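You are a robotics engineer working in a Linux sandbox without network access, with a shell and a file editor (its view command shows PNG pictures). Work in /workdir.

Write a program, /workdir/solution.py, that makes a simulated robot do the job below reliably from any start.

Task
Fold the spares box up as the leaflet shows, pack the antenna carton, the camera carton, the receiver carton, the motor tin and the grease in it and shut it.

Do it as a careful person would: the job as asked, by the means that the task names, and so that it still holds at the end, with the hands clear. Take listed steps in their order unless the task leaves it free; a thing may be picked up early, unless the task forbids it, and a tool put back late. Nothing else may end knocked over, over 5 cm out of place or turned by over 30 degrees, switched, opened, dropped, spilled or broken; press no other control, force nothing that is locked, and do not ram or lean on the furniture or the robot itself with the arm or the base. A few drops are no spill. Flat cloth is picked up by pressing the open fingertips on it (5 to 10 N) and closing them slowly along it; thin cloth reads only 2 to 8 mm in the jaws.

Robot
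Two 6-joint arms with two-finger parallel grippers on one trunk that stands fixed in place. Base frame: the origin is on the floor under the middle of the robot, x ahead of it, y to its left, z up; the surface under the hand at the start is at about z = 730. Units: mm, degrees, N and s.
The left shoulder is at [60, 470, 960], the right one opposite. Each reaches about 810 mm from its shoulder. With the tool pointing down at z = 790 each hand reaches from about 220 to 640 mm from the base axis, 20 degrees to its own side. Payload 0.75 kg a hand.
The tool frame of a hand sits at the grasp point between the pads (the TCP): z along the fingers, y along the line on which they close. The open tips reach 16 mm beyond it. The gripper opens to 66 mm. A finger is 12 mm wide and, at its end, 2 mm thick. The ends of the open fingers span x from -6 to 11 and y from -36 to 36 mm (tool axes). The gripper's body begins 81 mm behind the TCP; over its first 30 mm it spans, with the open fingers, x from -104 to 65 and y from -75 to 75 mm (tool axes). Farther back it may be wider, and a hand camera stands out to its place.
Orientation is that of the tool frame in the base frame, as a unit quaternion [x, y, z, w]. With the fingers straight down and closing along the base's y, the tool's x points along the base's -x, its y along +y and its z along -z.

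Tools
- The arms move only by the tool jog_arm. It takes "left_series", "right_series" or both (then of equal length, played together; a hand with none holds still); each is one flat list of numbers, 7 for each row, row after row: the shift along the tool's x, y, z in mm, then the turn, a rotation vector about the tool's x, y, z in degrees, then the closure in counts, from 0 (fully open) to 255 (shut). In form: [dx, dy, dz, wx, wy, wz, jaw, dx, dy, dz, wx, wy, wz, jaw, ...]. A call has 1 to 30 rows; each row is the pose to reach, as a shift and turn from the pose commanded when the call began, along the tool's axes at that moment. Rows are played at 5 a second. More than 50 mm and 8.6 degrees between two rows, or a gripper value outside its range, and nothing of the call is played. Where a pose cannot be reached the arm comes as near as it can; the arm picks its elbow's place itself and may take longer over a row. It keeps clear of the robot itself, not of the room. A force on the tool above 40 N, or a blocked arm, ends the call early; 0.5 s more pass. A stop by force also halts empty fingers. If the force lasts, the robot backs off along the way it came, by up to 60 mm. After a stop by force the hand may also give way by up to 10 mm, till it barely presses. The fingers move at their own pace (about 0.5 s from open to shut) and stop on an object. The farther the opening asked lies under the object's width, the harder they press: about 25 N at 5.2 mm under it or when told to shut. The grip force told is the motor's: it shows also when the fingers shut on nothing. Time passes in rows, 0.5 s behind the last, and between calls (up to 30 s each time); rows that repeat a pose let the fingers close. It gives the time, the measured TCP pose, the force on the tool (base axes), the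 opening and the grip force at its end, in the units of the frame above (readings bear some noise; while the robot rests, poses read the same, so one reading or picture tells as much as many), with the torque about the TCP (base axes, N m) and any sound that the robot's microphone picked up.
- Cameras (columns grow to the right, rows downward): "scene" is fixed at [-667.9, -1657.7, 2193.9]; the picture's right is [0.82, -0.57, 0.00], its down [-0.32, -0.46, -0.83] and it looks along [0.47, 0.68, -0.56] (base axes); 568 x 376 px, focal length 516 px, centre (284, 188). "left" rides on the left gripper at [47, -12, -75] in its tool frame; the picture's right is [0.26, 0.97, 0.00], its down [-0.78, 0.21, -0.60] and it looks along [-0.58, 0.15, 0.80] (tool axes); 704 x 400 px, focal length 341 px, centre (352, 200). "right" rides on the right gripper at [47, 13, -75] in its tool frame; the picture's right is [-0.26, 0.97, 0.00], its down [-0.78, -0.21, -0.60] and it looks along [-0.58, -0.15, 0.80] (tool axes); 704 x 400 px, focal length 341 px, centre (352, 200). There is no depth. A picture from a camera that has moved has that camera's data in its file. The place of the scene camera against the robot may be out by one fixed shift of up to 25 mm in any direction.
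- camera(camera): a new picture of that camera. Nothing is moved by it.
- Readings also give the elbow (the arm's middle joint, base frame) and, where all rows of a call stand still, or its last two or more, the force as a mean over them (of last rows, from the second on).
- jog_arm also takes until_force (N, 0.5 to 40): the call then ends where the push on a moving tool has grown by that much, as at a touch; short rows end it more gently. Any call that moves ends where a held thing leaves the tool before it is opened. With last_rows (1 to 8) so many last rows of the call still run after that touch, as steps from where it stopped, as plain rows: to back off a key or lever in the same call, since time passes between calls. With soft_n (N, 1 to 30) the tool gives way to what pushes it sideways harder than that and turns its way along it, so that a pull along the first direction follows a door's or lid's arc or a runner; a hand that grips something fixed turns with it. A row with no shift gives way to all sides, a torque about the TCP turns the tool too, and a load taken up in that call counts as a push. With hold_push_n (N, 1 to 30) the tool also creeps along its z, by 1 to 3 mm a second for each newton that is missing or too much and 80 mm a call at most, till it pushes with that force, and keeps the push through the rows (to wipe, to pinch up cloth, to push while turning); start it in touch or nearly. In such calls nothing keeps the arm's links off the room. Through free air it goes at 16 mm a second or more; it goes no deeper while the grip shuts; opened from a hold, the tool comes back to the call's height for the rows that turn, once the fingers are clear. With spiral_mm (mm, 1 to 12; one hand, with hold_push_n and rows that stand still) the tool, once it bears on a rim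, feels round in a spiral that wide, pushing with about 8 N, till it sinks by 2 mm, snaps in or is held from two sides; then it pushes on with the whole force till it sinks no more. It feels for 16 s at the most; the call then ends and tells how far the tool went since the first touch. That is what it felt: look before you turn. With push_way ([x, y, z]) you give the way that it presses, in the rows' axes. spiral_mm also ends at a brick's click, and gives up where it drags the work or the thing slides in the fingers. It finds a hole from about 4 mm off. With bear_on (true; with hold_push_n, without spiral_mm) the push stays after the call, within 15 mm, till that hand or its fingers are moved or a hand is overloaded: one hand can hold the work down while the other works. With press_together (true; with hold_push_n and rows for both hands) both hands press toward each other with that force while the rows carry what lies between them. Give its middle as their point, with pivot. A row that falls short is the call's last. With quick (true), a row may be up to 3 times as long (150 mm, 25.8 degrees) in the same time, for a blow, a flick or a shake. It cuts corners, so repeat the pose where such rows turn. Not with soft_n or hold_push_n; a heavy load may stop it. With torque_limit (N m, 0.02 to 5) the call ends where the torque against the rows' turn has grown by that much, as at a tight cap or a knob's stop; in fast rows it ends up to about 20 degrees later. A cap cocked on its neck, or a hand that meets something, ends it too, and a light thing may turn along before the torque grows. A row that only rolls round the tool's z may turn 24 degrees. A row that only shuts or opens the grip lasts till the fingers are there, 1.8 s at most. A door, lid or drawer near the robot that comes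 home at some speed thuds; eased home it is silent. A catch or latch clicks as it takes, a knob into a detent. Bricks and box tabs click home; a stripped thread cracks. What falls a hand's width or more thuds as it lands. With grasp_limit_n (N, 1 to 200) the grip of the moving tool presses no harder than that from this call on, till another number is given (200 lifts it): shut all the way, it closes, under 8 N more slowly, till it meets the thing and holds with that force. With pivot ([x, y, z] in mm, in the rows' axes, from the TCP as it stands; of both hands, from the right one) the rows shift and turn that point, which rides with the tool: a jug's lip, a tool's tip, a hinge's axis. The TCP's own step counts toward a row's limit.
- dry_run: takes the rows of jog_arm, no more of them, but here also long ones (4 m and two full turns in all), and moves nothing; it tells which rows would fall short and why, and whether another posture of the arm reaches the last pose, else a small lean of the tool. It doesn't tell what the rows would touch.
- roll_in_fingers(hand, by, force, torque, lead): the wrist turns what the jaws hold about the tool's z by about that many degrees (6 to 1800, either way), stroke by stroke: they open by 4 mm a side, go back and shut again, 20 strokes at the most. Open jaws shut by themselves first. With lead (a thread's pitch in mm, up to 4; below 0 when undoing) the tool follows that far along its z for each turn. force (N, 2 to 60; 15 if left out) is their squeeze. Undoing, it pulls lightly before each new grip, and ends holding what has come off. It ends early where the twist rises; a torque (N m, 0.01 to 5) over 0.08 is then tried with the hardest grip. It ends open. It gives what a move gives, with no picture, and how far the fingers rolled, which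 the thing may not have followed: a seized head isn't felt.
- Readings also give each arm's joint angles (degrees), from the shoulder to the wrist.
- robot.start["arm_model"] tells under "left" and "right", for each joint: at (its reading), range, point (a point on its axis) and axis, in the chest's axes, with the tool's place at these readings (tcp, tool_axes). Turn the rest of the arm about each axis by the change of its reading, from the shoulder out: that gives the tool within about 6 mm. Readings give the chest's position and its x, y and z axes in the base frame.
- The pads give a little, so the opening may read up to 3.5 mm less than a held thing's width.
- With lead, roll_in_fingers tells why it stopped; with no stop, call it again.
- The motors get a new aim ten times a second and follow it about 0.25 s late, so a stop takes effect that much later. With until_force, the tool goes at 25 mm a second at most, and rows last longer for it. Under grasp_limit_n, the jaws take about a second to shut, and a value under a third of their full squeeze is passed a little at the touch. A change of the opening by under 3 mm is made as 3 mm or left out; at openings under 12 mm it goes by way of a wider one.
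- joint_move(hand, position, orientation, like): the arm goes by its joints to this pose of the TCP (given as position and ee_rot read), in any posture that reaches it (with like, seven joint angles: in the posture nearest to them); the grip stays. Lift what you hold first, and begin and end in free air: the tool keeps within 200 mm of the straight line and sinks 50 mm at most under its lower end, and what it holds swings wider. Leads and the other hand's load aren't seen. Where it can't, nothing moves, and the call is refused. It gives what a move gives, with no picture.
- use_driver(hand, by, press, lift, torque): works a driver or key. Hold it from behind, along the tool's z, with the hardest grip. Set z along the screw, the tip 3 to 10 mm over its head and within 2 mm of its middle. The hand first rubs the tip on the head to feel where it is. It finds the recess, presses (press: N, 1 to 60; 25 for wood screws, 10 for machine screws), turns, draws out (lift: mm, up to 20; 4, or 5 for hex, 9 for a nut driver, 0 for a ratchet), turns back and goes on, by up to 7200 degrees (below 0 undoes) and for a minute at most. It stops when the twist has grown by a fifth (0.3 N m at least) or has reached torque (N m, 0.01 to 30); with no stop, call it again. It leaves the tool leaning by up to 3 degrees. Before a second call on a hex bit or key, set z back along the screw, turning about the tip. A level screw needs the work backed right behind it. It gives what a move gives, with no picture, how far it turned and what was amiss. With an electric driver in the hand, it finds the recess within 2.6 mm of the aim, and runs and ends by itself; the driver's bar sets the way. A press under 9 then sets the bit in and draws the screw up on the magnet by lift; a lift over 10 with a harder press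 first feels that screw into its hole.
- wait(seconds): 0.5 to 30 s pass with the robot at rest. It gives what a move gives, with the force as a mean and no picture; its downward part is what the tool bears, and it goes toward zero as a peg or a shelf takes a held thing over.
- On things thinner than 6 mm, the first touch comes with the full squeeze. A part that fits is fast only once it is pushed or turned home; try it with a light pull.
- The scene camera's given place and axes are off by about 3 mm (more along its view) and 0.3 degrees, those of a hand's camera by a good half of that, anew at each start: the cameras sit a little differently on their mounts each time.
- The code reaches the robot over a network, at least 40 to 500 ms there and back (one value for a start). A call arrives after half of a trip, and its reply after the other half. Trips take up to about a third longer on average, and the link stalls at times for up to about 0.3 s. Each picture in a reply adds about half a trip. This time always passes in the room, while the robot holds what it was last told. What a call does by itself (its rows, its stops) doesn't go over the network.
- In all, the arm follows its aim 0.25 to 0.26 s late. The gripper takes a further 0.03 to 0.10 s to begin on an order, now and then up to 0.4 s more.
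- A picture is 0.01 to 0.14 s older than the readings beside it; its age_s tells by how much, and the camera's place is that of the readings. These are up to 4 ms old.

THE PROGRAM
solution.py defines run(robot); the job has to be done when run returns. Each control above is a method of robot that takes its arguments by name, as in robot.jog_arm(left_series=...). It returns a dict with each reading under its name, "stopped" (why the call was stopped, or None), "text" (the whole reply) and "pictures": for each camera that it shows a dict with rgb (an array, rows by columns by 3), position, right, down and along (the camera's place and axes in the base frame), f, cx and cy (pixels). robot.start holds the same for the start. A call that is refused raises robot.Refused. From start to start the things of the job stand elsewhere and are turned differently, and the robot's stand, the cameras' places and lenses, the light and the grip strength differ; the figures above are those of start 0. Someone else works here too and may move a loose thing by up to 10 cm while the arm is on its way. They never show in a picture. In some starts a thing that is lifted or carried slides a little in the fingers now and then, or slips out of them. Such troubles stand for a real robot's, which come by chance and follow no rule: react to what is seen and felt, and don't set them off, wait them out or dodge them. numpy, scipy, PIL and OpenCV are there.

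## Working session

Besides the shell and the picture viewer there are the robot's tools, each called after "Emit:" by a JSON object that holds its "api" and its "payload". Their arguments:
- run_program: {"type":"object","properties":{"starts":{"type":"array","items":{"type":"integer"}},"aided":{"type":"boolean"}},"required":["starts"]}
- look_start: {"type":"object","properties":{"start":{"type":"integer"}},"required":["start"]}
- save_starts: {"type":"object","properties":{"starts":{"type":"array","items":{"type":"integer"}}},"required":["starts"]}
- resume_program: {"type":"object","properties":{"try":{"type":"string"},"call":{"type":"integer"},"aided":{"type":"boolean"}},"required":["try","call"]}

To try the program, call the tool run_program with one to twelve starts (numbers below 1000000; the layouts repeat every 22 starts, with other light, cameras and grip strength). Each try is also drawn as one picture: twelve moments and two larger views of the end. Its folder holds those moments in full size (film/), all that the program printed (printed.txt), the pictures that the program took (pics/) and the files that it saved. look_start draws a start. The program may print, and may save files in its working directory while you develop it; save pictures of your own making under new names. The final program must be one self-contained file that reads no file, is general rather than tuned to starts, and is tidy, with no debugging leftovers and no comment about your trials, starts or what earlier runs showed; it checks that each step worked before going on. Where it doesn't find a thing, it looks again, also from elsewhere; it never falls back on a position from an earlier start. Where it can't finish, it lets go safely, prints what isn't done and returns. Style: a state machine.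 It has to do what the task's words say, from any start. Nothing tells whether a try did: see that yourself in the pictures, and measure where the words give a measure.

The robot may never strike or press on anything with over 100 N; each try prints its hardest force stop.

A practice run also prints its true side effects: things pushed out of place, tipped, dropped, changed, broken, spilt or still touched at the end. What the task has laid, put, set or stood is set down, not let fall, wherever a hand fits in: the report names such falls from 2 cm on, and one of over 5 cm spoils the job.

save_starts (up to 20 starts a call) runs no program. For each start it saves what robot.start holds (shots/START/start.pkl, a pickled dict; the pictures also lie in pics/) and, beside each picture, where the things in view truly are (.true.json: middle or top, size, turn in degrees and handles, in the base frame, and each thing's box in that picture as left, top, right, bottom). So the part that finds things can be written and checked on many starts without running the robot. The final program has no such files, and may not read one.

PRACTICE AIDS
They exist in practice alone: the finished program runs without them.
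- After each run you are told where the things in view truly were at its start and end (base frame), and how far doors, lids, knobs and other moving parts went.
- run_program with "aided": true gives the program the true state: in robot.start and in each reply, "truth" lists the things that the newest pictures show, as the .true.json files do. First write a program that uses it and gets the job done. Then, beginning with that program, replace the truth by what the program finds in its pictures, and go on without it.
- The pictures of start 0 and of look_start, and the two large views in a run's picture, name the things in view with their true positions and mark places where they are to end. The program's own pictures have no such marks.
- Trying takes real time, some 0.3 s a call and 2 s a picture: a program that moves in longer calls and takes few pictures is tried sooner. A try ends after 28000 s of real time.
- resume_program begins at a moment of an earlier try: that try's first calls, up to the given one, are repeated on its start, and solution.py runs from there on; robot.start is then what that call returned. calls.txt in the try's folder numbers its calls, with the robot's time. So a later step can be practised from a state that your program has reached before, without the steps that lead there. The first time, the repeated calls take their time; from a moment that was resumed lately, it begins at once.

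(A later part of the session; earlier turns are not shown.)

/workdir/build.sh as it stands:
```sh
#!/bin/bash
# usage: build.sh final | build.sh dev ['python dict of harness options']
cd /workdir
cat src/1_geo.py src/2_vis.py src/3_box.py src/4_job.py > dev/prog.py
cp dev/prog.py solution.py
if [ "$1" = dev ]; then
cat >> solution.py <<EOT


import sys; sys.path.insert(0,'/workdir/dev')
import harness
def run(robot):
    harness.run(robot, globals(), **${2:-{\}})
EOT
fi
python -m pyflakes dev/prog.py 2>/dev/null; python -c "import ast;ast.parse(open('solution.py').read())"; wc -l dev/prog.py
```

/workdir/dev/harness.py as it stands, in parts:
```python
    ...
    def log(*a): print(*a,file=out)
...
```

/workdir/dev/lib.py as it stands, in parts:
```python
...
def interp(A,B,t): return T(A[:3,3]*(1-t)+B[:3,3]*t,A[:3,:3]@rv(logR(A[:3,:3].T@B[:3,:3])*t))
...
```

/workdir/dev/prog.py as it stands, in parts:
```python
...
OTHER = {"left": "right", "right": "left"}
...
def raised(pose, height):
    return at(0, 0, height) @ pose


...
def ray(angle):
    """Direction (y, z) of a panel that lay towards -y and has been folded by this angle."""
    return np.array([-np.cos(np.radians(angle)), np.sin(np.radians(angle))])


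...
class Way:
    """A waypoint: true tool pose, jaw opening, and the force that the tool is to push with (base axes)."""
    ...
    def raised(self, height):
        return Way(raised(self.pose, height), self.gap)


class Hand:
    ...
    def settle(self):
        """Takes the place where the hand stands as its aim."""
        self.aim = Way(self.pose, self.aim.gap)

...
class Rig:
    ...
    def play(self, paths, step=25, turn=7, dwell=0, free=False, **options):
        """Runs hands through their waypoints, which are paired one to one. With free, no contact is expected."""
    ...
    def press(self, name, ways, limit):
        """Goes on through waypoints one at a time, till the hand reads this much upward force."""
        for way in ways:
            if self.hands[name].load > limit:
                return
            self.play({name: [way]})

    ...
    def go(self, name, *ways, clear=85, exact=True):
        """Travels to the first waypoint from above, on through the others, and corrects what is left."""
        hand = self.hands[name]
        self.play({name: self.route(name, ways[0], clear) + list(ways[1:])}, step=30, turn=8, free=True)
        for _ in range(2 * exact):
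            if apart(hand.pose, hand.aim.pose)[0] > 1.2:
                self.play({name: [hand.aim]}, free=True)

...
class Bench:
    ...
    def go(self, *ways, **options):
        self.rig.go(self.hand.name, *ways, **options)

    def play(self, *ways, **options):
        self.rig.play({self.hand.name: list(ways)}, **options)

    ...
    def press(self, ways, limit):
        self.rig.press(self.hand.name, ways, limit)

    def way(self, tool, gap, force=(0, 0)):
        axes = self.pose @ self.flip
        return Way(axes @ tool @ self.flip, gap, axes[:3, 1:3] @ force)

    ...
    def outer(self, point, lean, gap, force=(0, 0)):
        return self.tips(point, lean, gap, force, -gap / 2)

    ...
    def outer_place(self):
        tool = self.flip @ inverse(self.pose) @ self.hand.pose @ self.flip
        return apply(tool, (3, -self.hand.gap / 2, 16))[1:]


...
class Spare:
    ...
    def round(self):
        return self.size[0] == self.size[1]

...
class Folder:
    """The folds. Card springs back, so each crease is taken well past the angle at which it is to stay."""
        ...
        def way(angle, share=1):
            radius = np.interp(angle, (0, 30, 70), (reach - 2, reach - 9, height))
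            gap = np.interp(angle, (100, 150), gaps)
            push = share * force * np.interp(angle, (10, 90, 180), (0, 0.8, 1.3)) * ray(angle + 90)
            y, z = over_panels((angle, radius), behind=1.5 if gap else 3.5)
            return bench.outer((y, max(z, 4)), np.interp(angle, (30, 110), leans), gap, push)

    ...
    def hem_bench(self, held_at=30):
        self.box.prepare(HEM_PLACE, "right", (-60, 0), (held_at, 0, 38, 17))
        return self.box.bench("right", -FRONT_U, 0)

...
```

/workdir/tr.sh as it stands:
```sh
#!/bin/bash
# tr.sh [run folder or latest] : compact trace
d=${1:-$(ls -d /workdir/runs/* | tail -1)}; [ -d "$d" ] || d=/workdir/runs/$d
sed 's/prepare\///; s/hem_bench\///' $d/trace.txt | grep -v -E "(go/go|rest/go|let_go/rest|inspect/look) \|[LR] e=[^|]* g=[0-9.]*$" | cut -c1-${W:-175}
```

```bash
cd /workdir && cat > dev/p_pry.py <<'E'
def xpry(self, bench, reach, gap, lean, push, lift, chunks, leans):
    holder = self.rig.hands[OTHER[bench.hand.name]]
    held = holder.aim
    def push_on(keys, step):
        ways = [bench.outer(point, lean + more, gap, force) for point, more, force in keys]
        braces = [Way(held.pose, held.gap, held.force - np.multiply(way.force, (0.6, 0.6, 0))) for way in ways]
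        self.rig.play({bench.hand.name: ways, holder.name: braces}, step=step)
    start = -reach - 9
    bench.go(bench.outer((start, 25), lean, gap), bench.outer((start, 6), lean, gap), clear=0)
    bench.press([bench.outer((start, z), lean, gap) for z in (2.5, 0.5, -1.5, -3, -4.5)], 9)
    bench.pose = raised(bench.pose, np.clip(bench.outer_place()[1], -3, 2.5))
    bench.hand.aim = bench.outer((start, 0), lean, gap)
    push_on([((start + 3, 0), 0, (0, -2)), ((-reach, 0), 0, (2, -3)), ((-reach, 0), 0, (push, -3))], 3)
    edge = bench.outer_place()[0]
    log('   place', (bench.outer_place()+(reach,0)).round(1))
    bench.hand.aim = bench.outer((edge, 0), lean, gap, (push, -3))
    crease = np.array([edge + reach, 0])
    k=lambda a:(crease + reach * ray(a), np.interp(a,*leans), lift * min(a / 20, 1) * ray(a + 90) - push * ray(a))
    for c in chunks:
        push_on([k(a) for a in c], 5); log('   place', (bench.outer_place()-crease).round(1), (bench.outer_place()-k(c[-1])[0]).round(1))
        if np.linalg.norm(bench.outer_place()-k(c[-1])[0])>10: break
    end, lean = bench.outer_place(), lean + k(c[-1])[1]
    bench.hand.settle()
    push_on([(point, 0, (0, 0)) for point in (end, end + (-8, 2), (start - 6, end[1] + 2))], 8)
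def front(self):
    bench = self.hem_bench()
    for n in range(3):
        xpry(self, bench, 97, 66, 10, 9, 3, [(0,1,2),(3,4,5),(6.5,8),(9.5,11),(12.5,14),(16,18),(20,22),(24,26)], ((0,40),(0,10)))
        if TRUTH['spares box front wall']['now']>3: break
    raise SystemExit
Folder.raise_front = front
E
./build.sh dev "dict(visits=3,troubles=1,until='WINGS',patch='/workdir/dev/p_pry.py')"
```

```text
1767 dev/prog.py
```

Emit:
{"api": "resume_program", "payload": {"try": "059_start5", "call": 314, "aided": true}}

```text
start 5: the program ran to its end; ended at 754 s after 57 calls; force stops 0; side effects: spares box is still touched; picture: runs/064_start5/film.png
truly, at the start (base frame, mm): spares box middle [417.0, 112.0, 731.0], turned -60.0 degrees; antenna carton middle [642.0, -197.0, 740.0], turned 116.0 degrees; spares box inside top [418.0, 113.0, 733.0], turned -60.0 degrees; camera carton middle [402.0, 332.0, 740.0], turned 97.0 degrees; receiver carton middle [536.0, 363.0, 739.0], turned 94.0 degrees; motor tin middle [298.0, -187.0, 741.0], turned -79.0 degrees; grease middle [492.0, -212.0, 740.0], turned 30.0 degrees; spares box right front ear middle [397.0, -26.0, 731.0], turned to -0.0 degrees (shut 90.0, open 0.0); spares box left side middle [362.0, 206.0, 731.0], turned to 0.0 degrees (shut 90.0, open 0.0); spares box left back ear middle [434.0, 248.0, 731.0], turned to 0.0 degrees (shut 90.0, open 0.0); spares box left front ear middle [287.0, 162.0, 731.0], turned to -0.0 degrees (shut 90.0, open 0.0); spares box inner wall middle [300.0, 43.0, 731.0], turned to 0.0 degrees (shut 90.0, open 0.0); spares box wall top middle [322.0, 56.0, 731.0], turned to -0.0 degrees (shut 90.0, open 0.0); spares box front wall middle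 [344.0, 69.0, 731.0], turned to -0.0 degrees (shut 90.0, open 0.0); spares box right side middle [472.0, 17.0, 731.0], turned to 0.0 degrees (shut 90.0, open 0.0); spares box back wall middle [490.0, 154.0, 731.0], turned to -0.0 degrees (shut 90.0, open 0.0)
truly, at the end (base frame, mm): spares box middle [332.0, -60.0, 731.0], turned -1.0 degrees; antenna carton middle [516.0, -454.0, 740.0], turned 116.0 degrees; spares box inside top [332.0, -59.0, 733.0], turned -1.0 degrees; camera carton middle [402.0, 332.0, 740.0], turned 97.0 degrees; receiver carton middle [536.0, 363.0, 739.0], turned 94.0 degrees; motor tin middle [491.0, -301.0, 741.0], turned -79.0 degrees; grease middle [492.0, -212.0, 740.0], turned 30.0 degrees; spares box back wall middle [333.0, 24.0, 731.0], turned to 0.2 degrees (shut 90.0, open 0.0); spares box right back ear middle [395.0, -4.0, 754.0], turned to 91.3 degrees (shut 90.0, open 0.0); spares box inner wall middle [330.0, -196.0, 737.0], turned to 0.1 degrees (shut 90.0, open 0.0); spares box left back ear middle [271.0, -2.0, 755.0], turned to 91.3 degrees (shut 90.0, open 0.0); spares box wall top middle [331.0, -170.0, 735.0], turned to 1.6 degrees (shut 90.0, open 0.0); spares box front wall middle [331.0, -145.0, 733.0], turned to 3.5 degrees (shut 90.0, open 0.0); spares box right side middle [419.0, -61.0, 754.0], turned to 88.6 degrees (shut 90.0, open 0.0); spares box left side middle [244.0, -59.0, 754.0], turned to 87.1 degrees (shut 90.0, open 0.0); spares box right front ear middle [390.0, -125.0, 755.0], turned to 79.4 degrees (shut 90.0, open 0.0)
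truly, parts that move: spares box right front ear turns from 90 (shut) to 0 (open) degrees: -0 at the start, -78.9 to 149.5 on the way, 79.4 at the end; spares box left side turns from 90 (shut) to 0 (open) degrees: 0 at the start, -0.1 to 161.7 on the way, 87.1 at the end; spares box left back ear turns from 90 (shut) to 0 (open) degrees: 0 at the start, -78.9 to 172 on the way, 91.3 at the end; spares box left front ear turns from 90 (shut) to 0 (open) degrees: -0 at the start, -78.9 to 147.2 on the way, 77.9 at the end; spares box inner wall turns from 90 (shut) to 0 (open) degrees: 0 at the start, -0.3 to 13.9 on the way, 0.1 at the end; spares box wall top turns from 90 (shut) to 0 (open) degrees: -0 at the start, -0 to 15.4 on the way, 1.6 at the end; spares box front wall turns from 90 (shut) to 0 (open) degrees: -0 at the start, -0 to 20 on the way, 3.5 at the end; spares box right side turns from 90 (shut) to 0 (open) degrees: 0 at the start, 0 to 161.5 on the way, 88.6 at the end
HEM t=754 HEM1
```

```bash
cd /workdir; W=200 ./tr.sh | grep -v "press/press" | sed 's/|L e=[^F]*//' | head -120
```

```text
resumed /workdir/runs/059_start5/ckpt.pkl 314
== HEM 0 at call 314
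#316 672s let_go/rest/swing |R e=[-4.7 -1.6 1.8] F=[-0 0 -5] g=65.9
#319 678s let_go/rest/swing F=[0 0 -5] g=0.0
#320 681s bring/carry/go |R e=[-1.1 -0.1 1.6] F=[1 1 2] g=36.2
#321 682s bring/carry/go |R e=[1.2 1.1 -1.4] F=[-5 -7 2] g=36.2
#322 683s bring/carry/go |R e=[-0.5 0.1 0.1] F=[6 8 -4] g=36.2
#323 685s bring/carry |R e=[-1.6 0.0 -1.4] F=[0 1 5] g=1.9 RS=89
#324 690s bring/carry |R e=[-1.1 0.3 -1.2] F=[-8 -9 2] g=1.9 box=[331 -59 732]@89
#325 692s bring/carry |R e=[-1.1 1.0 -2.0] F=[-0 1 -6] g=29.7
  #327 fit trust=0.989 0.1s err=[-4.2 0.2 0.6] RFE:76/79 LBE:99/91 RBE:97/91
#332 707s front/prepare F=[-3 4 17] g=0.0
  #336 fit trust=0.990 0.0s err=[1.1 -0.9 0.4] RFE:77/79 LBE:99/91 RBE:97/91
#344 722s front/xpry/push_on F=[-6 12 28] g=0.0 |R e=[-1.6 0.9 0.2] F=[-4 -12 5] g=64.8
   place [1.4 0.4]
#345 723s front/xpry/push_on F=[-6 14 29] g=0.0 |R e=[-1.6 -0.6 -1.6] F=[5 -5 -7] g=65.6 FW=1
   place [-97.5   2. ] [-0.5 -1.4]
#346 724s front/xpry/push_on F=[-5 14 29] g=0.0 |R e=[-1.5 -0.7 -0.8] F=[7 -5 -5] g=65.3 FW=3 WT=2 IW=1
   place [-97.    7.7] [-0.3 -0.7]
#347 726s front/xpry/push_on F=[-5 14 29] g=0.0 |R e=[-1.4 -0.5 -0.5] F=[4 -5 -6] g=65.6 WT=4 IW=4
   place [-96.4  13.1] [-0.3 -0.4]
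#348 726s front/xpry/push_on F=[-5 14 29] g=0.0 |R e=[-1.6 -0.5 -0.7] F=[4 -5 -4] g=65.6 FW=5 WT=7 IW=6
   place [-95.6  17.9] [-0.4 -0.6]
#349 728s front/xpry/push_on F=[-5 15 31] g=0.0 |R e=[-1.4 0.1 0.3] F=[5 -6 -4] g=65.3 FW=6 WT=9 IW=8
   place [-93.7  23.9] [0.4 0.4]
#350 729s front/xpry/push_on F=[-6 13 29] g=0.0 |R e=[-1.6 1.5 2.2] F=[6 -5 -2] g=65.1 FW=8 WT=13 IW=12
   place [-90.2  32.1] [2.  2.1]
#351 730s front/xpry/push_on F=[-5 14 28] g=0.0 |R e=[-1.5 2.5 1.5] F=[3 -3 -3] g=64.8 FW=11 WT=15 IW=14
   place [-86.7  37.8] [3.2 1.4]
#352 731s front/xpry/push_on F=[-6 13 29] g=0.0 |R e=[-1.9 3.1 1.2] F=[4 -2 -4] g=64.5 FW=16 IW=13
   place [-83.2  43.7] [4.  1.2]
#353 733s front/xpry/push_on F=[-4 5 29] g=0.0 |R e=[0.5 -1.4 0.7] F=[6 4 -4] g=63.7 FW=2 WT=1 IW=-0
#362 742s front/xpry/push_on F=[-5 12 27] g=0.0 |R e=[-2.1 0.7 -0.2] F=[-5 -12 2] g=65.1
   place [ 1. -0.]
#363 744s front/xpry/push_on F=[-4 11 27] g=0.0 |R e=[-1.7 -0.1 -1.2] F=[6 -4 -5] g=65.3 FW=3
   place [-96.7   2.3] [ 0.2 -1.1]
#364 745s front/xpry/push_on F=[-4 11 27] g=0.0 |R e=[-1.8 0.1 -1.6] F=[6 -6 -6] g=65.6 FW=6 WT=2
   place [-96.5   7.1] [ 0.2 -1.4]
#365 746s front/xpry/push_on F=[-5 14 29] g=0.0 |R e=[-2.0 0.2 -0.9] F=[6 -5 -4] g=65.3 FW=6 WT=5 IW=3
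   place [-95.6  12.8] [ 0.5 -0.7]
#366 747s front/xpry/push_on F=[-2 10 28] g=0.0 |R e=[-1.6 0.7 -2.0] F=[5 -6 -4] g=65.6 WT=7 IW=5
   place [-94.4  16.6] [ 0.8 -1.9]
#367 748s front/xpry/push_on F=[-3 11 28] g=0.0 |R e=[-1.7 1.2 -0.7] F=[3 -6 -3] g=65.3 FW=8 WT=10 IW=8
   place [-92.6  22.9] [ 1.5 -0.6]
#368 749s front/xpry/push_on F=[-3 12 27] g=0.0 |R e=[-2.0 2.1 -0.3] F=[3 -6 -3] g=65.1 FW=11 WT=12 IW=9
   place [-89.8  29.8] [ 2.4 -0.2]
#369 750s front/xpry/push_on F=[-3 10 28] g=0.0 |R e=[-2.0 4.8 1.1] F=[5 -3 -3] g=64.8 FW=16 WT=14 IW=11
   place [-84.4  37.5] [5.5 1.1]
#370 752s front/xpry/push_on F=[-2 10 28] g=0.0 |R e=[-2.7 5.6 0.5] F=[6 -0 -4] g=64.5 FW=20
   place [-80.7  43.1] [6.5 0.6]
#371 754s front/xpry/push_on F=[-2 3 27] g=0.0 |R e=[-1.2 0.5 -1.3] F=[6 4 -3] g=63.7 FW=4 WT=2 IW=0
END HEM t=754 HEM1
```

```bash
cd /workdir; grep -n PRINT runs/059_start{13,8,3,19,4,2}/trace.txt | cut -c1-200; echo; W=150 ./tr.sh 059_start13 | awk '/== PACK 0/,/== SHUT 0/' | grep -v "fit trust" | tail -75
```

```text
runs/059_start13/trace.txt:73:PRINT Trouble while trying to make room for folding: the motor tin is not well in the fingers
runs/059_start13/trace.txt:508:PRINT Trouble while trying to crease the lid's flap: stopped in row 6 (left hand): the force on the tool passed its limit at 40 N (the readings are from after the stop);
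runs/059_start13/trace.txt:781:PRINT Trouble while trying to pack the spares: the antenna carton came down on something
runs/059_start13/trace.txt:887:PRINT The box is folded, packed and shut.
runs/059_start8/trace.txt:459:PRINT Trouble while trying to crease the lid's flap: stopped in row 5 (left hand): the force on the tool passed its limit at 40 N (the readings are from after the stop); 
runs/059_start8/trace.txt:651:PRINT Trouble while trying to pack the spares: the motor tin came down on something
runs/059_start8/trace.txt:692:PRINT Trouble while trying to pack the spares: the motor tin came down on something
runs/059_start8/trace.txt:724:PRINT Trouble while trying to pack the spares: the motor tin came down on something
runs/059_start8/trace.txt:812:PRINT Trouble while trying to pack the spares: the antenna carton is not well in the fingers
runs/059_start8/trace.txt:816:PRINT Not done: pack the spares; shut the lid
runs/059_start3/trace.txt:60:PRINT Trouble while trying to make room for folding: the antenna carton is not to be seen
runs/059_start3/trace.txt:84:PRINT Trouble while trying to make room for folding: the antenna carton is not to be seen
runs/059_start3/trace.txt:139:PRINT Trouble while trying to fold the sides up: stopped in row 4 (left hand): the force on the tool passed its limit at 40 N (the readings are from after the stop); the 
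runs/059_start3/trace.txt:708:PRINT The box is folded, packed and shut.
runs/059_start19/trace.txt:357:PRINT Trouble while trying to crease the lid's flap: stopped in row 6 (left hand): the force on the tool passed its limit at 40 N (the readings are from after the stop);
runs/059_start19/trace.txt:673:PRINT The box is folded, packed and shut.
runs/059_start4/trace.txt:639:PRINT The box is folded, packed and shut.
runs/059_start2/trace.txt:652:PRINT The box is folded, packed and shut.

== PACK 3 at call 674
  #682 camera carton [381 -43 733] err=[1.6 -0.2] 1
  #682 receiver carton [289 -38 733] err=[1.2 -0.4] 0
  #682 motor tin [335 -38 733] err=[0.3 -0.3] 0
#683 1410s move/approach/go |R e=[2.0 -1.4 5.5] F=[1 2 3] g=66.1
  #684 grease [563 -265 730] err=[2.0 -0.4] 0
#685 1412s pack/move/go |R e=[1.2 2.8 4.5] F=[2 1 3] g=52.1
#686 1413s pack/move/lower |R e=[1.1 1.4 3.1] F=[3 0 3] g=52.1
#687 1414s pack/move/lower |R e=[0.5 1.4 1.2] F=[0 1 2] g=52.1
#688 1415s pack/move/lower |R e=[0.1 1.5 1.4] F=[2 1 2] g=52.1
#689 1417s pack/move |R e=[-0.1 1.2 0.2] F=[3 1 4] g=35.0
#690 1419s pack/move |R e=[-1.9 -0.1 -5.5] F=[0 -0 -6] g=35.0 grease=[556 -268 778]@-107/1
#691 1423s pack/move |R e=[-3.0 0.9 5.9] F=[-8 -12 0] g=35.0 grease=[375 0 802]@-106
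#692 1424s pack/move/lower |R e=[4.9 1.6 11.1] F=[-4 -5 2] g=35.0 grease=[383 2 792]@-106/1
#693 1425s pack/move/lower |R e=[0.7 0.2 4.1] F=[-4 -6 2] g=35.0 grease=[379 0 772]@-106
#694 1427s pack/move/lower |R e=[-0.3 0.5 4.0] F=[-3 -5 2] g=35.0 grease=[378 0 745]@-106
#695 1429s pack/move |R e=[-0.6 0.2 2.9] F=[1 -0 -4] g=41.8 grease=[378 0 743]@-106
== PACK 4 at call 695
  #703 camera carton [381 -42 733] err=[1.6 0.2] 0
  #703 receiver carton [289 -38 733] err=[1.0 -0.3] 3
  #703 motor tin [335 -38 733] err=[0.2 -0.7] 0
  #703 grease [383 4 733] err=[1.4 0.2] 0
#704 1452s move/approach/go |R e=[1.6 -1.2 0.1] F=[1 0 3] g=66.1
  #705 antenna carton NOT SEEN
#706 1455s locate/peer/look |R e=[0.5 2.5 1.8] F=[-12 -1 -1] g=66.1
  #707 antenna carton [522 -454 730] err=[1.5 -1.1] 0
#708 1458s pack/move/go |R e=[1.3 1.9 -3.5] F=[10 1 -3] g=39.9
#709 1459s pack/move/lower |R e=[0.8 2.0 2.8] F=[2 0 2] g=39.9
#710 1460s pack/move/lower |R e=[-0.5 1.8 0.9] F=[1 -0 2] g=39.9
#711 1462s pack/move/lower |R e=[-4.4 2.0 -3.4] F=[-7 -0 3] g=39.9
#712 1464s pack/move |R e=[-3.1 2.3 -3.9] F=[-6 0 2] g=22.4 antenna=[516 -454 740]@-11
#713 1465s pack/move |R e=[-1.9 1.3 -3.2] F=[8 1 -5] g=22.4 antenna=[514 -454 781]@-12
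#714 1471s pack/move |R e=[-1.5 0.5 6.1] F=[-5 -10 1] g=22.4 antenna=[305 8 802]@0/2
#715 1472s pack/move/lower |R e=[4.3 0.7 6.5] F=[-4 -10 2] g=22.4 antenna=[311 8 787]@0/2
#716 1473s pack/move/lower |R e=[2.3 1.3 5.3] F=[1 0 3] g=22.4 antenna=[309 9 773]@0/2
#717 1474s pack/move/lower |R e=[2.7 2.5 8.2] F=[0 1 4] g=22.4 antenna=[309 10 748]@0/2
PRINT Trouble while trying to pack the spares: the antenna carton came down on something
#718 1480s let_go/put_back/go |R e=[1.9 -0.3 -1.8] F=[1 -0 2] g=22.4 antenna=[522 -457 757]@-12/1
#719 1481s let_go/put_back/go |R e=[-0.3 2.5 -2.6] F=[9 0 -5] g=22.4 antenna=[520 -454 756]@-11/1
#720 1482s let_go/put_back/go |R e=[0.4 2.6 -0.4] F=[9 1 -5] g=22.4 antenna=[520 -454 759]@-12/1
#721 1483s let_go/put_back/press |R e=[1.0 2.4 3.2] F=[2 -0 2] g=22.4 antenna=[521 -454 757]@-12/2
#722 1484s let_go/put_back/press |R e=[0.0 2.5 3.1] F=[2 -0 2] g=22.4 antenna=[520 -454 752]@-12/2
#723 1485s let_go/put_back/press |R e=[-0.4 2.4 3.5] F=[-1 -0 2] g=22.4 antenna=[520 -454 747]@-12/1
#724 1486s let_go/put_back |R e=[-0.1 2.1 -0.4] F=[2 -1 1] g=33.4 antenna=[520 -454 740]@-12
#725 1488s let_go |R e=[1.4 2.2 2.8] F=[2 1 -5] g=33.4
== PACK 5 at call 726
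#735 1510s locate/peer/look |R e=[1.8 -1.3 2.8] F=[-13 -1 0] g=65.7
  #736 antenna carton [526 -452 730] err=[1.6 -1.2] 0
== PACK 6 at call 736
  #744 camera carton [381 -42 733] err=[2.0 0.7] 0
  #744 receiver carton [289 -38 733] err=[1.4 -0.5] 0
  #744 motor tin [336 -38 733] err=[0.6 -0.3] 0
  #744 grease [384 3 733] err=[1.6 -0.2] 0
#745 1534s move/approach/go |R e=[2.9 0.2 1.0] F=[2 0 2] g=65.7
  #746 antenna carton NOT SEEN
#747 1537s locate/peer/look |R e=[-1.0 2.4 3.3] F=[-13 -2 0] g=65.7
  #748 antenna carton [525 -451 730] err=[1.1 -1.0] 0
#749 1540s pack/move/go |R e=[0.4 1.8 -2.3] F=[10 2 -4] g=39.9
#750 1541s pack/move/lower |R e=[1.1 1.9 1.3] F=[1 -0 3] g=39.9
#751 1542s pack/move/lower |R e=[0.1 1.8 0.9] F=[2 -0 4] g=39.9
#752 1543s pack/move/lower |R e=[-1.5 1.7 -0.8] F=[-3 -0 2] g=39.9
#753 1545s pack/move |R e=[-1.4 2.0 -1.8] F=[-8 1 2] g=22.4 antenna=[520 -452 740]@-12
#754 1546s pack/move |R e=[0.3 1.4 -1.5] F=[3 0 -4] g=22.4 antenna=[520 -452 782]@-12
#755 1552s pack/move |R e=[-1.0 1.3 6.3] F=[-6 -10 1] g=22.4 antenna=[306 9 802]@0/1
#756 1553s pack/move/lower |R e=[3.0 -0.2 5.6] F=[-1 0 3] g=22.4 antenna=[310 7 786]@1/1
#757 1554s pack/move/lower |R e=[1.0 0.5 5.7] F=[-2 -3 2] g=22.4 antenna=[308 8 773]@1/1
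#758 1556s pack/move/lower |R e=[1.1 1.5 5.8] F=[-1 -2 2] g=22.4 antenna=[308 9 746]@1/1
#759 1559s pack/move |R e=[0.4 0.7 2.1] F=[1 3 -4] g=30.4 antenna=[307 9 743]@1
== PACK 7 at call 759
  #767 camera carton [381 -42 733] err=[2.1 0.3] 0
  #767 receiver carton [289 -37 733] err=[1.4 0.8] 3
  #767 motor tin [336 -38 733] err=[0.7 -0.8] 0
  #767 grease [384 4 733] err=[1.5 0.3] 0
  #767 antenna carton [313 13 733] err=[1.8 0.7] -1
== SHUT 0 at call 767
```

```bash
cd /workdir && sed -n 58,86p runs/059_start13/trace.txt | cut -c1-170; echo; sed -n 36,140p runs/059_start3/trace.txt | cut -c1-170 | grep -v "calib "; echo; sed -n 796,814p runs/059_start8/trace.txt | cut -c1-170
```

```text
#55 140s park/move |R e=[-1.3 -0.1 -1.1] F=[1 1 -5] g=22.4 antenna=[404 -145 777]@-11
#56 144s park/move |R e=[-0.2 -2.8 0.7] F=[-7 0 2] g=22.4 antenna=[516 -461 780]@-11
#57 145s park/move/lower |R e=[-0.6 2.0 -1.1] F=[-2 -0 3] g=22.4 antenna=[516 -456 760]@-10
#58 146s park/move/lower |R e=[-0.0 2.2 0.3] F=[1 1 3] g=22.4 antenna=[516 -456 741]@-11
#59 149s park/move |R e=[0.1 2.4 0.1] F=[1 0 -4] g=30.4
#60 152s locate/peer/look |R e=[1.7 0.1 1.8] F=[-14 -1 -0] g=66.1
  #61 antenna carton [522 -454 730] err=[1.3 -1.4] 0
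== CLEAR 1 at call 61
#62 156s move/approach/go |R e=[-4.3 1.8 -2.8] F=[-1 -0 2] g=66.1
  #63 motor tin [587 -149 730] err=[1.1 -1.1] 0
#64 159s park/move/go |R e=[1.2 0.6 2.2] F=[-14 -9 0] g=61.9 motor=[584 -197 741]@171
#65 160s park/move/lower |R e=[-1.0 -0.6 -1.5] F=[3 2 2] g=61.9 motor=[585 -242 741]@170
#66 161s park/move/lower |R e=[-0.2 1.9 0.8] F=[-12 -7 2] g=61.9
#67 162s park/move/lower |R e=[-2.3 0.9 -1.4] F=[-7 -4 3] g=61.9
#68 164s park/move |R e=[-2.4 0.8 -3.0] F=[-11 -9 2] g=33.8
PRINT Trouble while trying to make room for folding: the motor tin is not well in the fingers
#69 166s let_go/put_back |R e=[-1.2 -0.5 -4.1] F=[4 3 1] g=55.1
#70 168s let_go |R e=[-4.1 0.8 -6.1] F=[14 8 -5] g=55.1
#71 172s let_go/rest/go |R e=[-2.3 0.1 -0.8] F=[7 2 0] g=55.1
== CLEAR 2 at call 71
#72 175s locate/peer/look |R e=[0.1 -1.6 0.5] F=[-13 -6 -1] g=65.0
  #73 motor tin NOT SEEN
#74 178s locate/peer/look |R e=[-1.3 2.1 -2.4] F=[5 5 -1] g=65.0
  #75 motor tin [590 -239 730] err=[0.2 -0.5] 0
#76 182s locate/peer/look |R e=[4.6 -2.7 5.3] F=[-15 -8 -2] g=65.0
  #77 motor tin [589 -239 730] err=[-0.1 -0.6] 0
#78 185s move/approach/go |R e=[-1.4 0.3 -5.6] F=[6 3 1] g=65.0
  #79 motor tin [590 -239 730] err=[0.5 -0.7] 0
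#80 188s park/move/go |R e=[1.2 1.1 6.4] F=[-4 -2 1] g=61.9

== CLEAR 0 at call 36
#37 103s survey/look |R e=[1.5 0.8 -0.8] F=[9 11 2] g=66.0
#38 104s survey/look |R e=[1.4 0.7 -0.7] F=[9 9 2] g=66.0
#40 107s survey/look |R e=[1.2 0.9 0.7] F=[7 4 2] g=66.0
#42 109s survey/rest/go |R e=[-1.0 1.2 0.1] F=[6 2 0] g=66.0
#43 112s survey/look |L e=[4.0 -2.0 -1.6] F=[-7 8 -4] g=66.0
#45 115s survey/look |L e=[-6.1 0.4 -3.1] F=[7 -3 1] g=66.0
  #46 motor tin [384 -153 730] err=[-1.7 -1.6] 0
  #46 grease [495 -245 730] err=[-2.2 -2.9] 0
  #46 grease [495 -244 730] err=[-2.2 -2.0] 0
  #46 camera carton [343 361 730] err=[1.2 0.7] -1
  #46 camera carton [343 361 730] err=[1.6 1.0] 0
  #46 receiver carton [417 458 730] err=[1.8 1.7] 0
#47 122s peer/rest/go |L e=[2.8 -0.1 1.5] F=[6 -2 1] g=66.0
#48 124s locate/peer/look |R e=[1.2 -1.6 1.2] F=[-6 -5 -1] g=66.0
#50 127s locate/peer/look |R e=[-0.2 -2.0 3.5] F=[-14 -3 -3] g=66.0
#52 129s locate/peer/look |R e=[0.7 -1.0 -5.0] F=[12 3 0] g=66.0
#54 132s locate/peer/look |R e=[-2.3 0.9 0.4] F=[-12 -7 -2] g=66.0
#56 135s peer/rest/go |R e=[0.3 0.4 2.2] F=[6 3 0] g=66.0
#57 137s locate/peer/look |L e=[1.4 0.3 0.1] F=[-7 4 -1] g=66.0
#59 140s locate/peer/look |L e=[-0.1 0.7 1.1] F=[-13 3 -3] g=66.0
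#61 142s locate/peer/look |L e=[1.1 -1.4 -5.6] F=[11 -2 -1] g=66.0
#63 145s locate/peer/look |L e=[-0.1 -0.5 4.6] F=[-11 6 -2] g=66.0
PRINT Trouble while trying to make room for folding: the antenna carton is not to be seen
#65 148s let_go/rest/go |L e=[-2.3 1.4 -1.4] F=[6 -3 -0] g=66.0
== CLEAR 1 at call 65
#66 151s survey/look |R e=[-0.2 0.8 -0.6] F=[-7 -8 -4] g=66.0
#68 154s survey/look |R e=[-1.2 0.4 -0.8] F=[7 3 2] g=66.0
#70 156s survey/rest/go |R e=[0.9 2.3 -0.3] F=[5 2 0] g=66.0
#71 159s survey/look |L e=[-0.4 0.8 1.4] F=[-7 8 -4] g=66.0
#73 162s survey/look |L e=[2.0 1.1 -1.5] F=[8 -3 1] g=66.0
  #74 motor tin [383 -153 730] err=[-2.1 -1.4] 0
  #74 grease [495 -245 730] err=[-2.2 -3.1] 0
  #74 grease [495 -245 730] err=[-2.7 -2.8] 0
  #74 camera carton [342 361 730] err=[0.9 0.7] -1
  #74 camera carton [343 361 730] err=[1.3 1.3] 0
  #74 receiver carton [417 458 730] err=[1.6 2.0] 0
#75 169s peer/rest/go |L e=[-0.0 -0.3 1.8] F=[6 -3 -0] g=66.0
#76 171s locate/peer/look |R e=[0.5 -1.6 0.6] F=[-5 -4 -0] g=66.0
#78 174s locate/peer/look |R e=[-0.7 -5.0 1.2] F=[-10 -3 -1] g=66.0
#80 176s locate/peer/look |R e=[0.6 2.3 -2.9] F=[12 4 1] g=66.0
#82 179s locate/peer/look |R e=[-2.0 3.1 2.7] F=[-12 -8 -3] g=66.0
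#84 182s peer/rest/go |R e=[1.0 -1.8 -1.4] F=[6 3 -0] g=66.0
#85 184s locate/peer/look |L e=[-0.8 -0.1 -0.7] F=[-6 5 -2] g=66.0
#87 188s locate/peer/look |L e=[1.5 2.3 1.2] F=[-14 3 -3] g=66.0
#89 190s locate/peer/look |L e=[-1.3 -3.2 -2.3] F=[12 -4 1] g=66.0
#91 192s locate/peer/look |L e=[-1.6 -2.1 1.7] F=[-8 4 -1] g=66.0
PRINT Trouble while trying to make room for folding: the antenna carton is not to be seen
#93 196s let_go/rest/go |L e=[-0.2 3.6 -0.8] F=[6 -2 -1] g=66.0
== CLEAR 2 at call 93
#94 198s survey/look |R e=[-1.9 0.3 1.2] F=[-7 -8 -3] g=66.0
#96 202s survey/look |R e=[-0.9 1.4 1.8] F=[7 4 2] g=66.0
#98 204s survey/rest/go |R e=[2.4 0.6 -1.7] F=[7 3 -0] g=66.0
#99 206s survey/look |L e=[-0.8 -1.6 0.6] F=[-7 7 -3] g=66.0
#101 210s survey/look |L e=[-1.6 3.2 -1.0] F=[8 -3 2] g=66.0
  #102 motor tin [384 -153 730] err=[-1.8 -1.6] 0
  #102 grease [495 -245 730] err=[-2.2 -2.7] 0
  #102 antenna carton [518 -13 730] err=[-0.9 -2.2] 0
  #102 grease [495 -245 730] err=[-2.6 -3.3] 0
  #102 camera carton [343 361 730] err=[1.1 0.9] -1
  #102 camera carton [343 360 730] err=[1.6 0.2] 0
  #102 receiver carton [417 457 730] err=[1.9 1.5] 0
#103 216s approach/rest/go |L e=[-1.7 -0.5 -0.9] F=[7 -3 -1] g=66.0
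#104 220s move/approach/go |R e=[2.8 -2.8 -0.5] F=[0 2 3] g=66.0
  #105 antenna carton [518 -13 730] err=[-0.7 -1.7] 0
#106 222s park/move/go |R e=[6.6 -8.8 1.7] F=[-8 -10 1] g=40.0
#107 223s park/move/lower |R e=[0.2 5.2 5.1] F=[-1 0 3] g=40.0
#108 224s park/move/lower |R e=[-2.5 -3.3 -4.0] F=[2 2 3] g=40.0
#109 225s park/move/lower |R e=[0.6 -0.5 -1.1] F=[-7 -9 4] g=40.0
#110 227s park/move |R e=[0.8 -0.2 -1.0] F=[-6 -7 3] g=22.4
#111 228s park/move |R e=[-0.7 1.4 -8.3] F=[1 1 -5] g=22.4 antenna=[513 -10 770]@20/1
#112 234s park/move |R e=[2.6 3.6 -1.7] F=[6 2 -4] g=22.4 antenna=[460 -424 774]@-41
#113 235s park/move/lower |R e=[-0.0 -0.6 0.9] F=[1 2 3] g=22.4 antenna=[458 -429 758]@-41/1
#114 236s park/move/lower |R e=[3.6 -0.3 2.0] F=[-7 -0 12] g=22.4 antenna=[461 -428 740]@-40
#115 239s park/move |R e=[1.5 -0.9 0.4] F=[0 -1 -5] g=30.4
#116 243s locate/peer/look |R e=[1.9 -2.8 0.2] F=[-8 -1 0] g=65.6
  #117 antenna carton [461 -432 730] err=[-4.3 -4.0] -1
== CLEAR 3 at call 117
#118 247s move/approach/go |R e=[-2.0 -3.5 0.3] F=[1 1 2] g=65.6
  #119 motor tin [383 -153 730] err=[-2.5 -1.4] 0
#120 249s park/move/go |R e=[1.3 0.6 0.7] F=[-5 -5 3] g=61.6
#121 250s park/move/lower |R e=[-0.2 -0.5 -2.2] F=[1 1 4] g=61.6
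#122 251s park/move/lower |R e=[-0.8 1.0 0.8] F=[1 1 3] g=61.6
#123 252s park/move/lower |R e=[-1.3 0.9 -2.4] F=[-1 -0 4] g=61.6
#124 254s park/move |R e=[-2.4 1.3 -3.2] F=[-3 -4 3] g=44.4 motor=[381 -149 741]@-135
#125 255s park/move |R e=[-2.1 0.5 -2.4] F=[7 6 -4] g=44.4 motor=[379 -150 776]@-136
#126 259s park/move |R e=[2.5 -0.7 -0.7] F=[-9 -3 0] g=44.4 motor=[523 -341 776]@-135
#127 260s park/move/lower |R e=[0.8 2.6 -0.2] F=[1 -0 3] g=44.4 motor=[522 -337 758]@-135
#128 262s park/move/lower |R e=[-0.2 1.3 2.5] F=[-1 -0 5] g=44.4 motor=[521 -339 741]@-135
#129 264s park/move |R e=[-2.5 0.5 -2.5] F=[0 0 -5] g=52.4
#130 267s locate/peer/look |R e=[-0.4 -0.7 1.2] F=[-10 -4 0] g=66.0
  #131 motor tin [523 -342 730] err=[-2.7 -2.8] 0
== CLEAR 4 at call 131
#132 270s rest/go |R e=[0.5 -1.1 0.7] F=[6 3 0] g=66.0
== SIDES 0 at call 132
#133 273s inspect/look |L e=[-0.9 -2.6 0.6] F=[-5 6 -1] g=66.0
  #134 fit trust=0.990 0.0s err=[-0.2 -0.1 -0.1]
#135 275s let_go/rest/go |L e=[1.1 2.3 1.2] F=[6 -3 -1] g=66.0
#136 278s bring/drag/go |L e=[-1.4 0.9 -1.6] F=[0 -1 3] g=0.0
#137 282s bring/drag/go |R e=[-2.8 3.4 -0.0] F=[-5 -6 5] g=0.0
#138 284s prepare/bring/drag |L e=[1.0 1.4 1.0] F=[-4 8 28] g=0.0 |R e=[-1.3 3.1 0.8] F=[-8 -9 17] g=0.0
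#139 285s prepare/bring/drag |L e=[27.3 148.8 2.3] F=[2 -1 -1] g=0.0 |R e=[74.4 158.3 5.1] F=[-6 -7 4] g=0.0 STOPPED stopped in row 4 (left hand): the force on the tool p
PRINT Trouble while trying to fold the sides up: stopped in row 4 (left hand): the force on the tool passed its limit at 40 N (the readings are from after the stop); the 
#140 287s let_go |L e=[-1.1 2.2 1.1] F=[3 -2 -5] g=0.0

#732 1591s inspect/look |R e=[-0.2 0.2 2.9] F=[-6 -12 -3] g=65.9
  #733 fit trust=0.912 0.1s err=[0.0 0.2 -0.9] LFE:83/90 RFE:83/90 LBE:98/92 WT:81/86 IW:89/93 LW:96/100
  #733 fit trust=0.912 0.3s err=[0.0 0.2 -0.9] LS:88/90 RS:89/89 LFE:83/90 RFE:83/90 LBE:98/92 RBE:90/92 FW:88/89 WT:81/86 IW:89/93 FLAP:65/66 LW:96/100 RW:98/100
  #733 camera carton [383 -51 733] err=[1.9 -0.5] -3
  #733 receiver carton [294 -47 733] err=[1.1 1.3] -1
  #733 motor tin [337 -42 733] err=[-1.2 0.9] 0
  #733 grease [387 -2 733] err=[1.4 -1.4] 0
#734 1600s move/approach/go |R e=[2.2 3.5 0.6] F=[2 0 3] g=65.9
  #735 antenna carton NOT SEEN
#736 1605s locate/peer/look |R e=[0.5 0.1 1.0] F=[-8 -3 -0] g=65.9
  #737 antenna carton [417 -408 730] err=[-3.8 -3.2] 0
#738 1609s pack/move/go |R e=[1.2 1.3 -0.9] F=[8 1 -3] g=40.0
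#739 1610s pack/move/lower |R e=[-0.2 1.6 0.7] F=[2 0 3] g=40.0 antenna=[455 -437 740]@80
#740 1612s pack/move/lower |R e=[0.2 1.8 -0.1] F=[1 0 2] g=40.0 antenna=[458 -440 740]@81
#741 1613s pack/move/lower |R e=[-0.7 1.5 -0.7] F=[1 0 2] g=40.0
#742 1615s pack/move |R e=[-0.8 1.6 -1.3] F=[1 0 2] g=11.9
PRINT Trouble while trying to pack the spares: the antenna carton is not well in the fingers
#743 1616s let_go/put_back |R e=[-0.6 0.6 -1.1] F=[2 0 3] g=32.9
#744 1619s let_go |R e=[-1.0 0.9 -0.4] F=[-1 -1 -5] g=32.9
```

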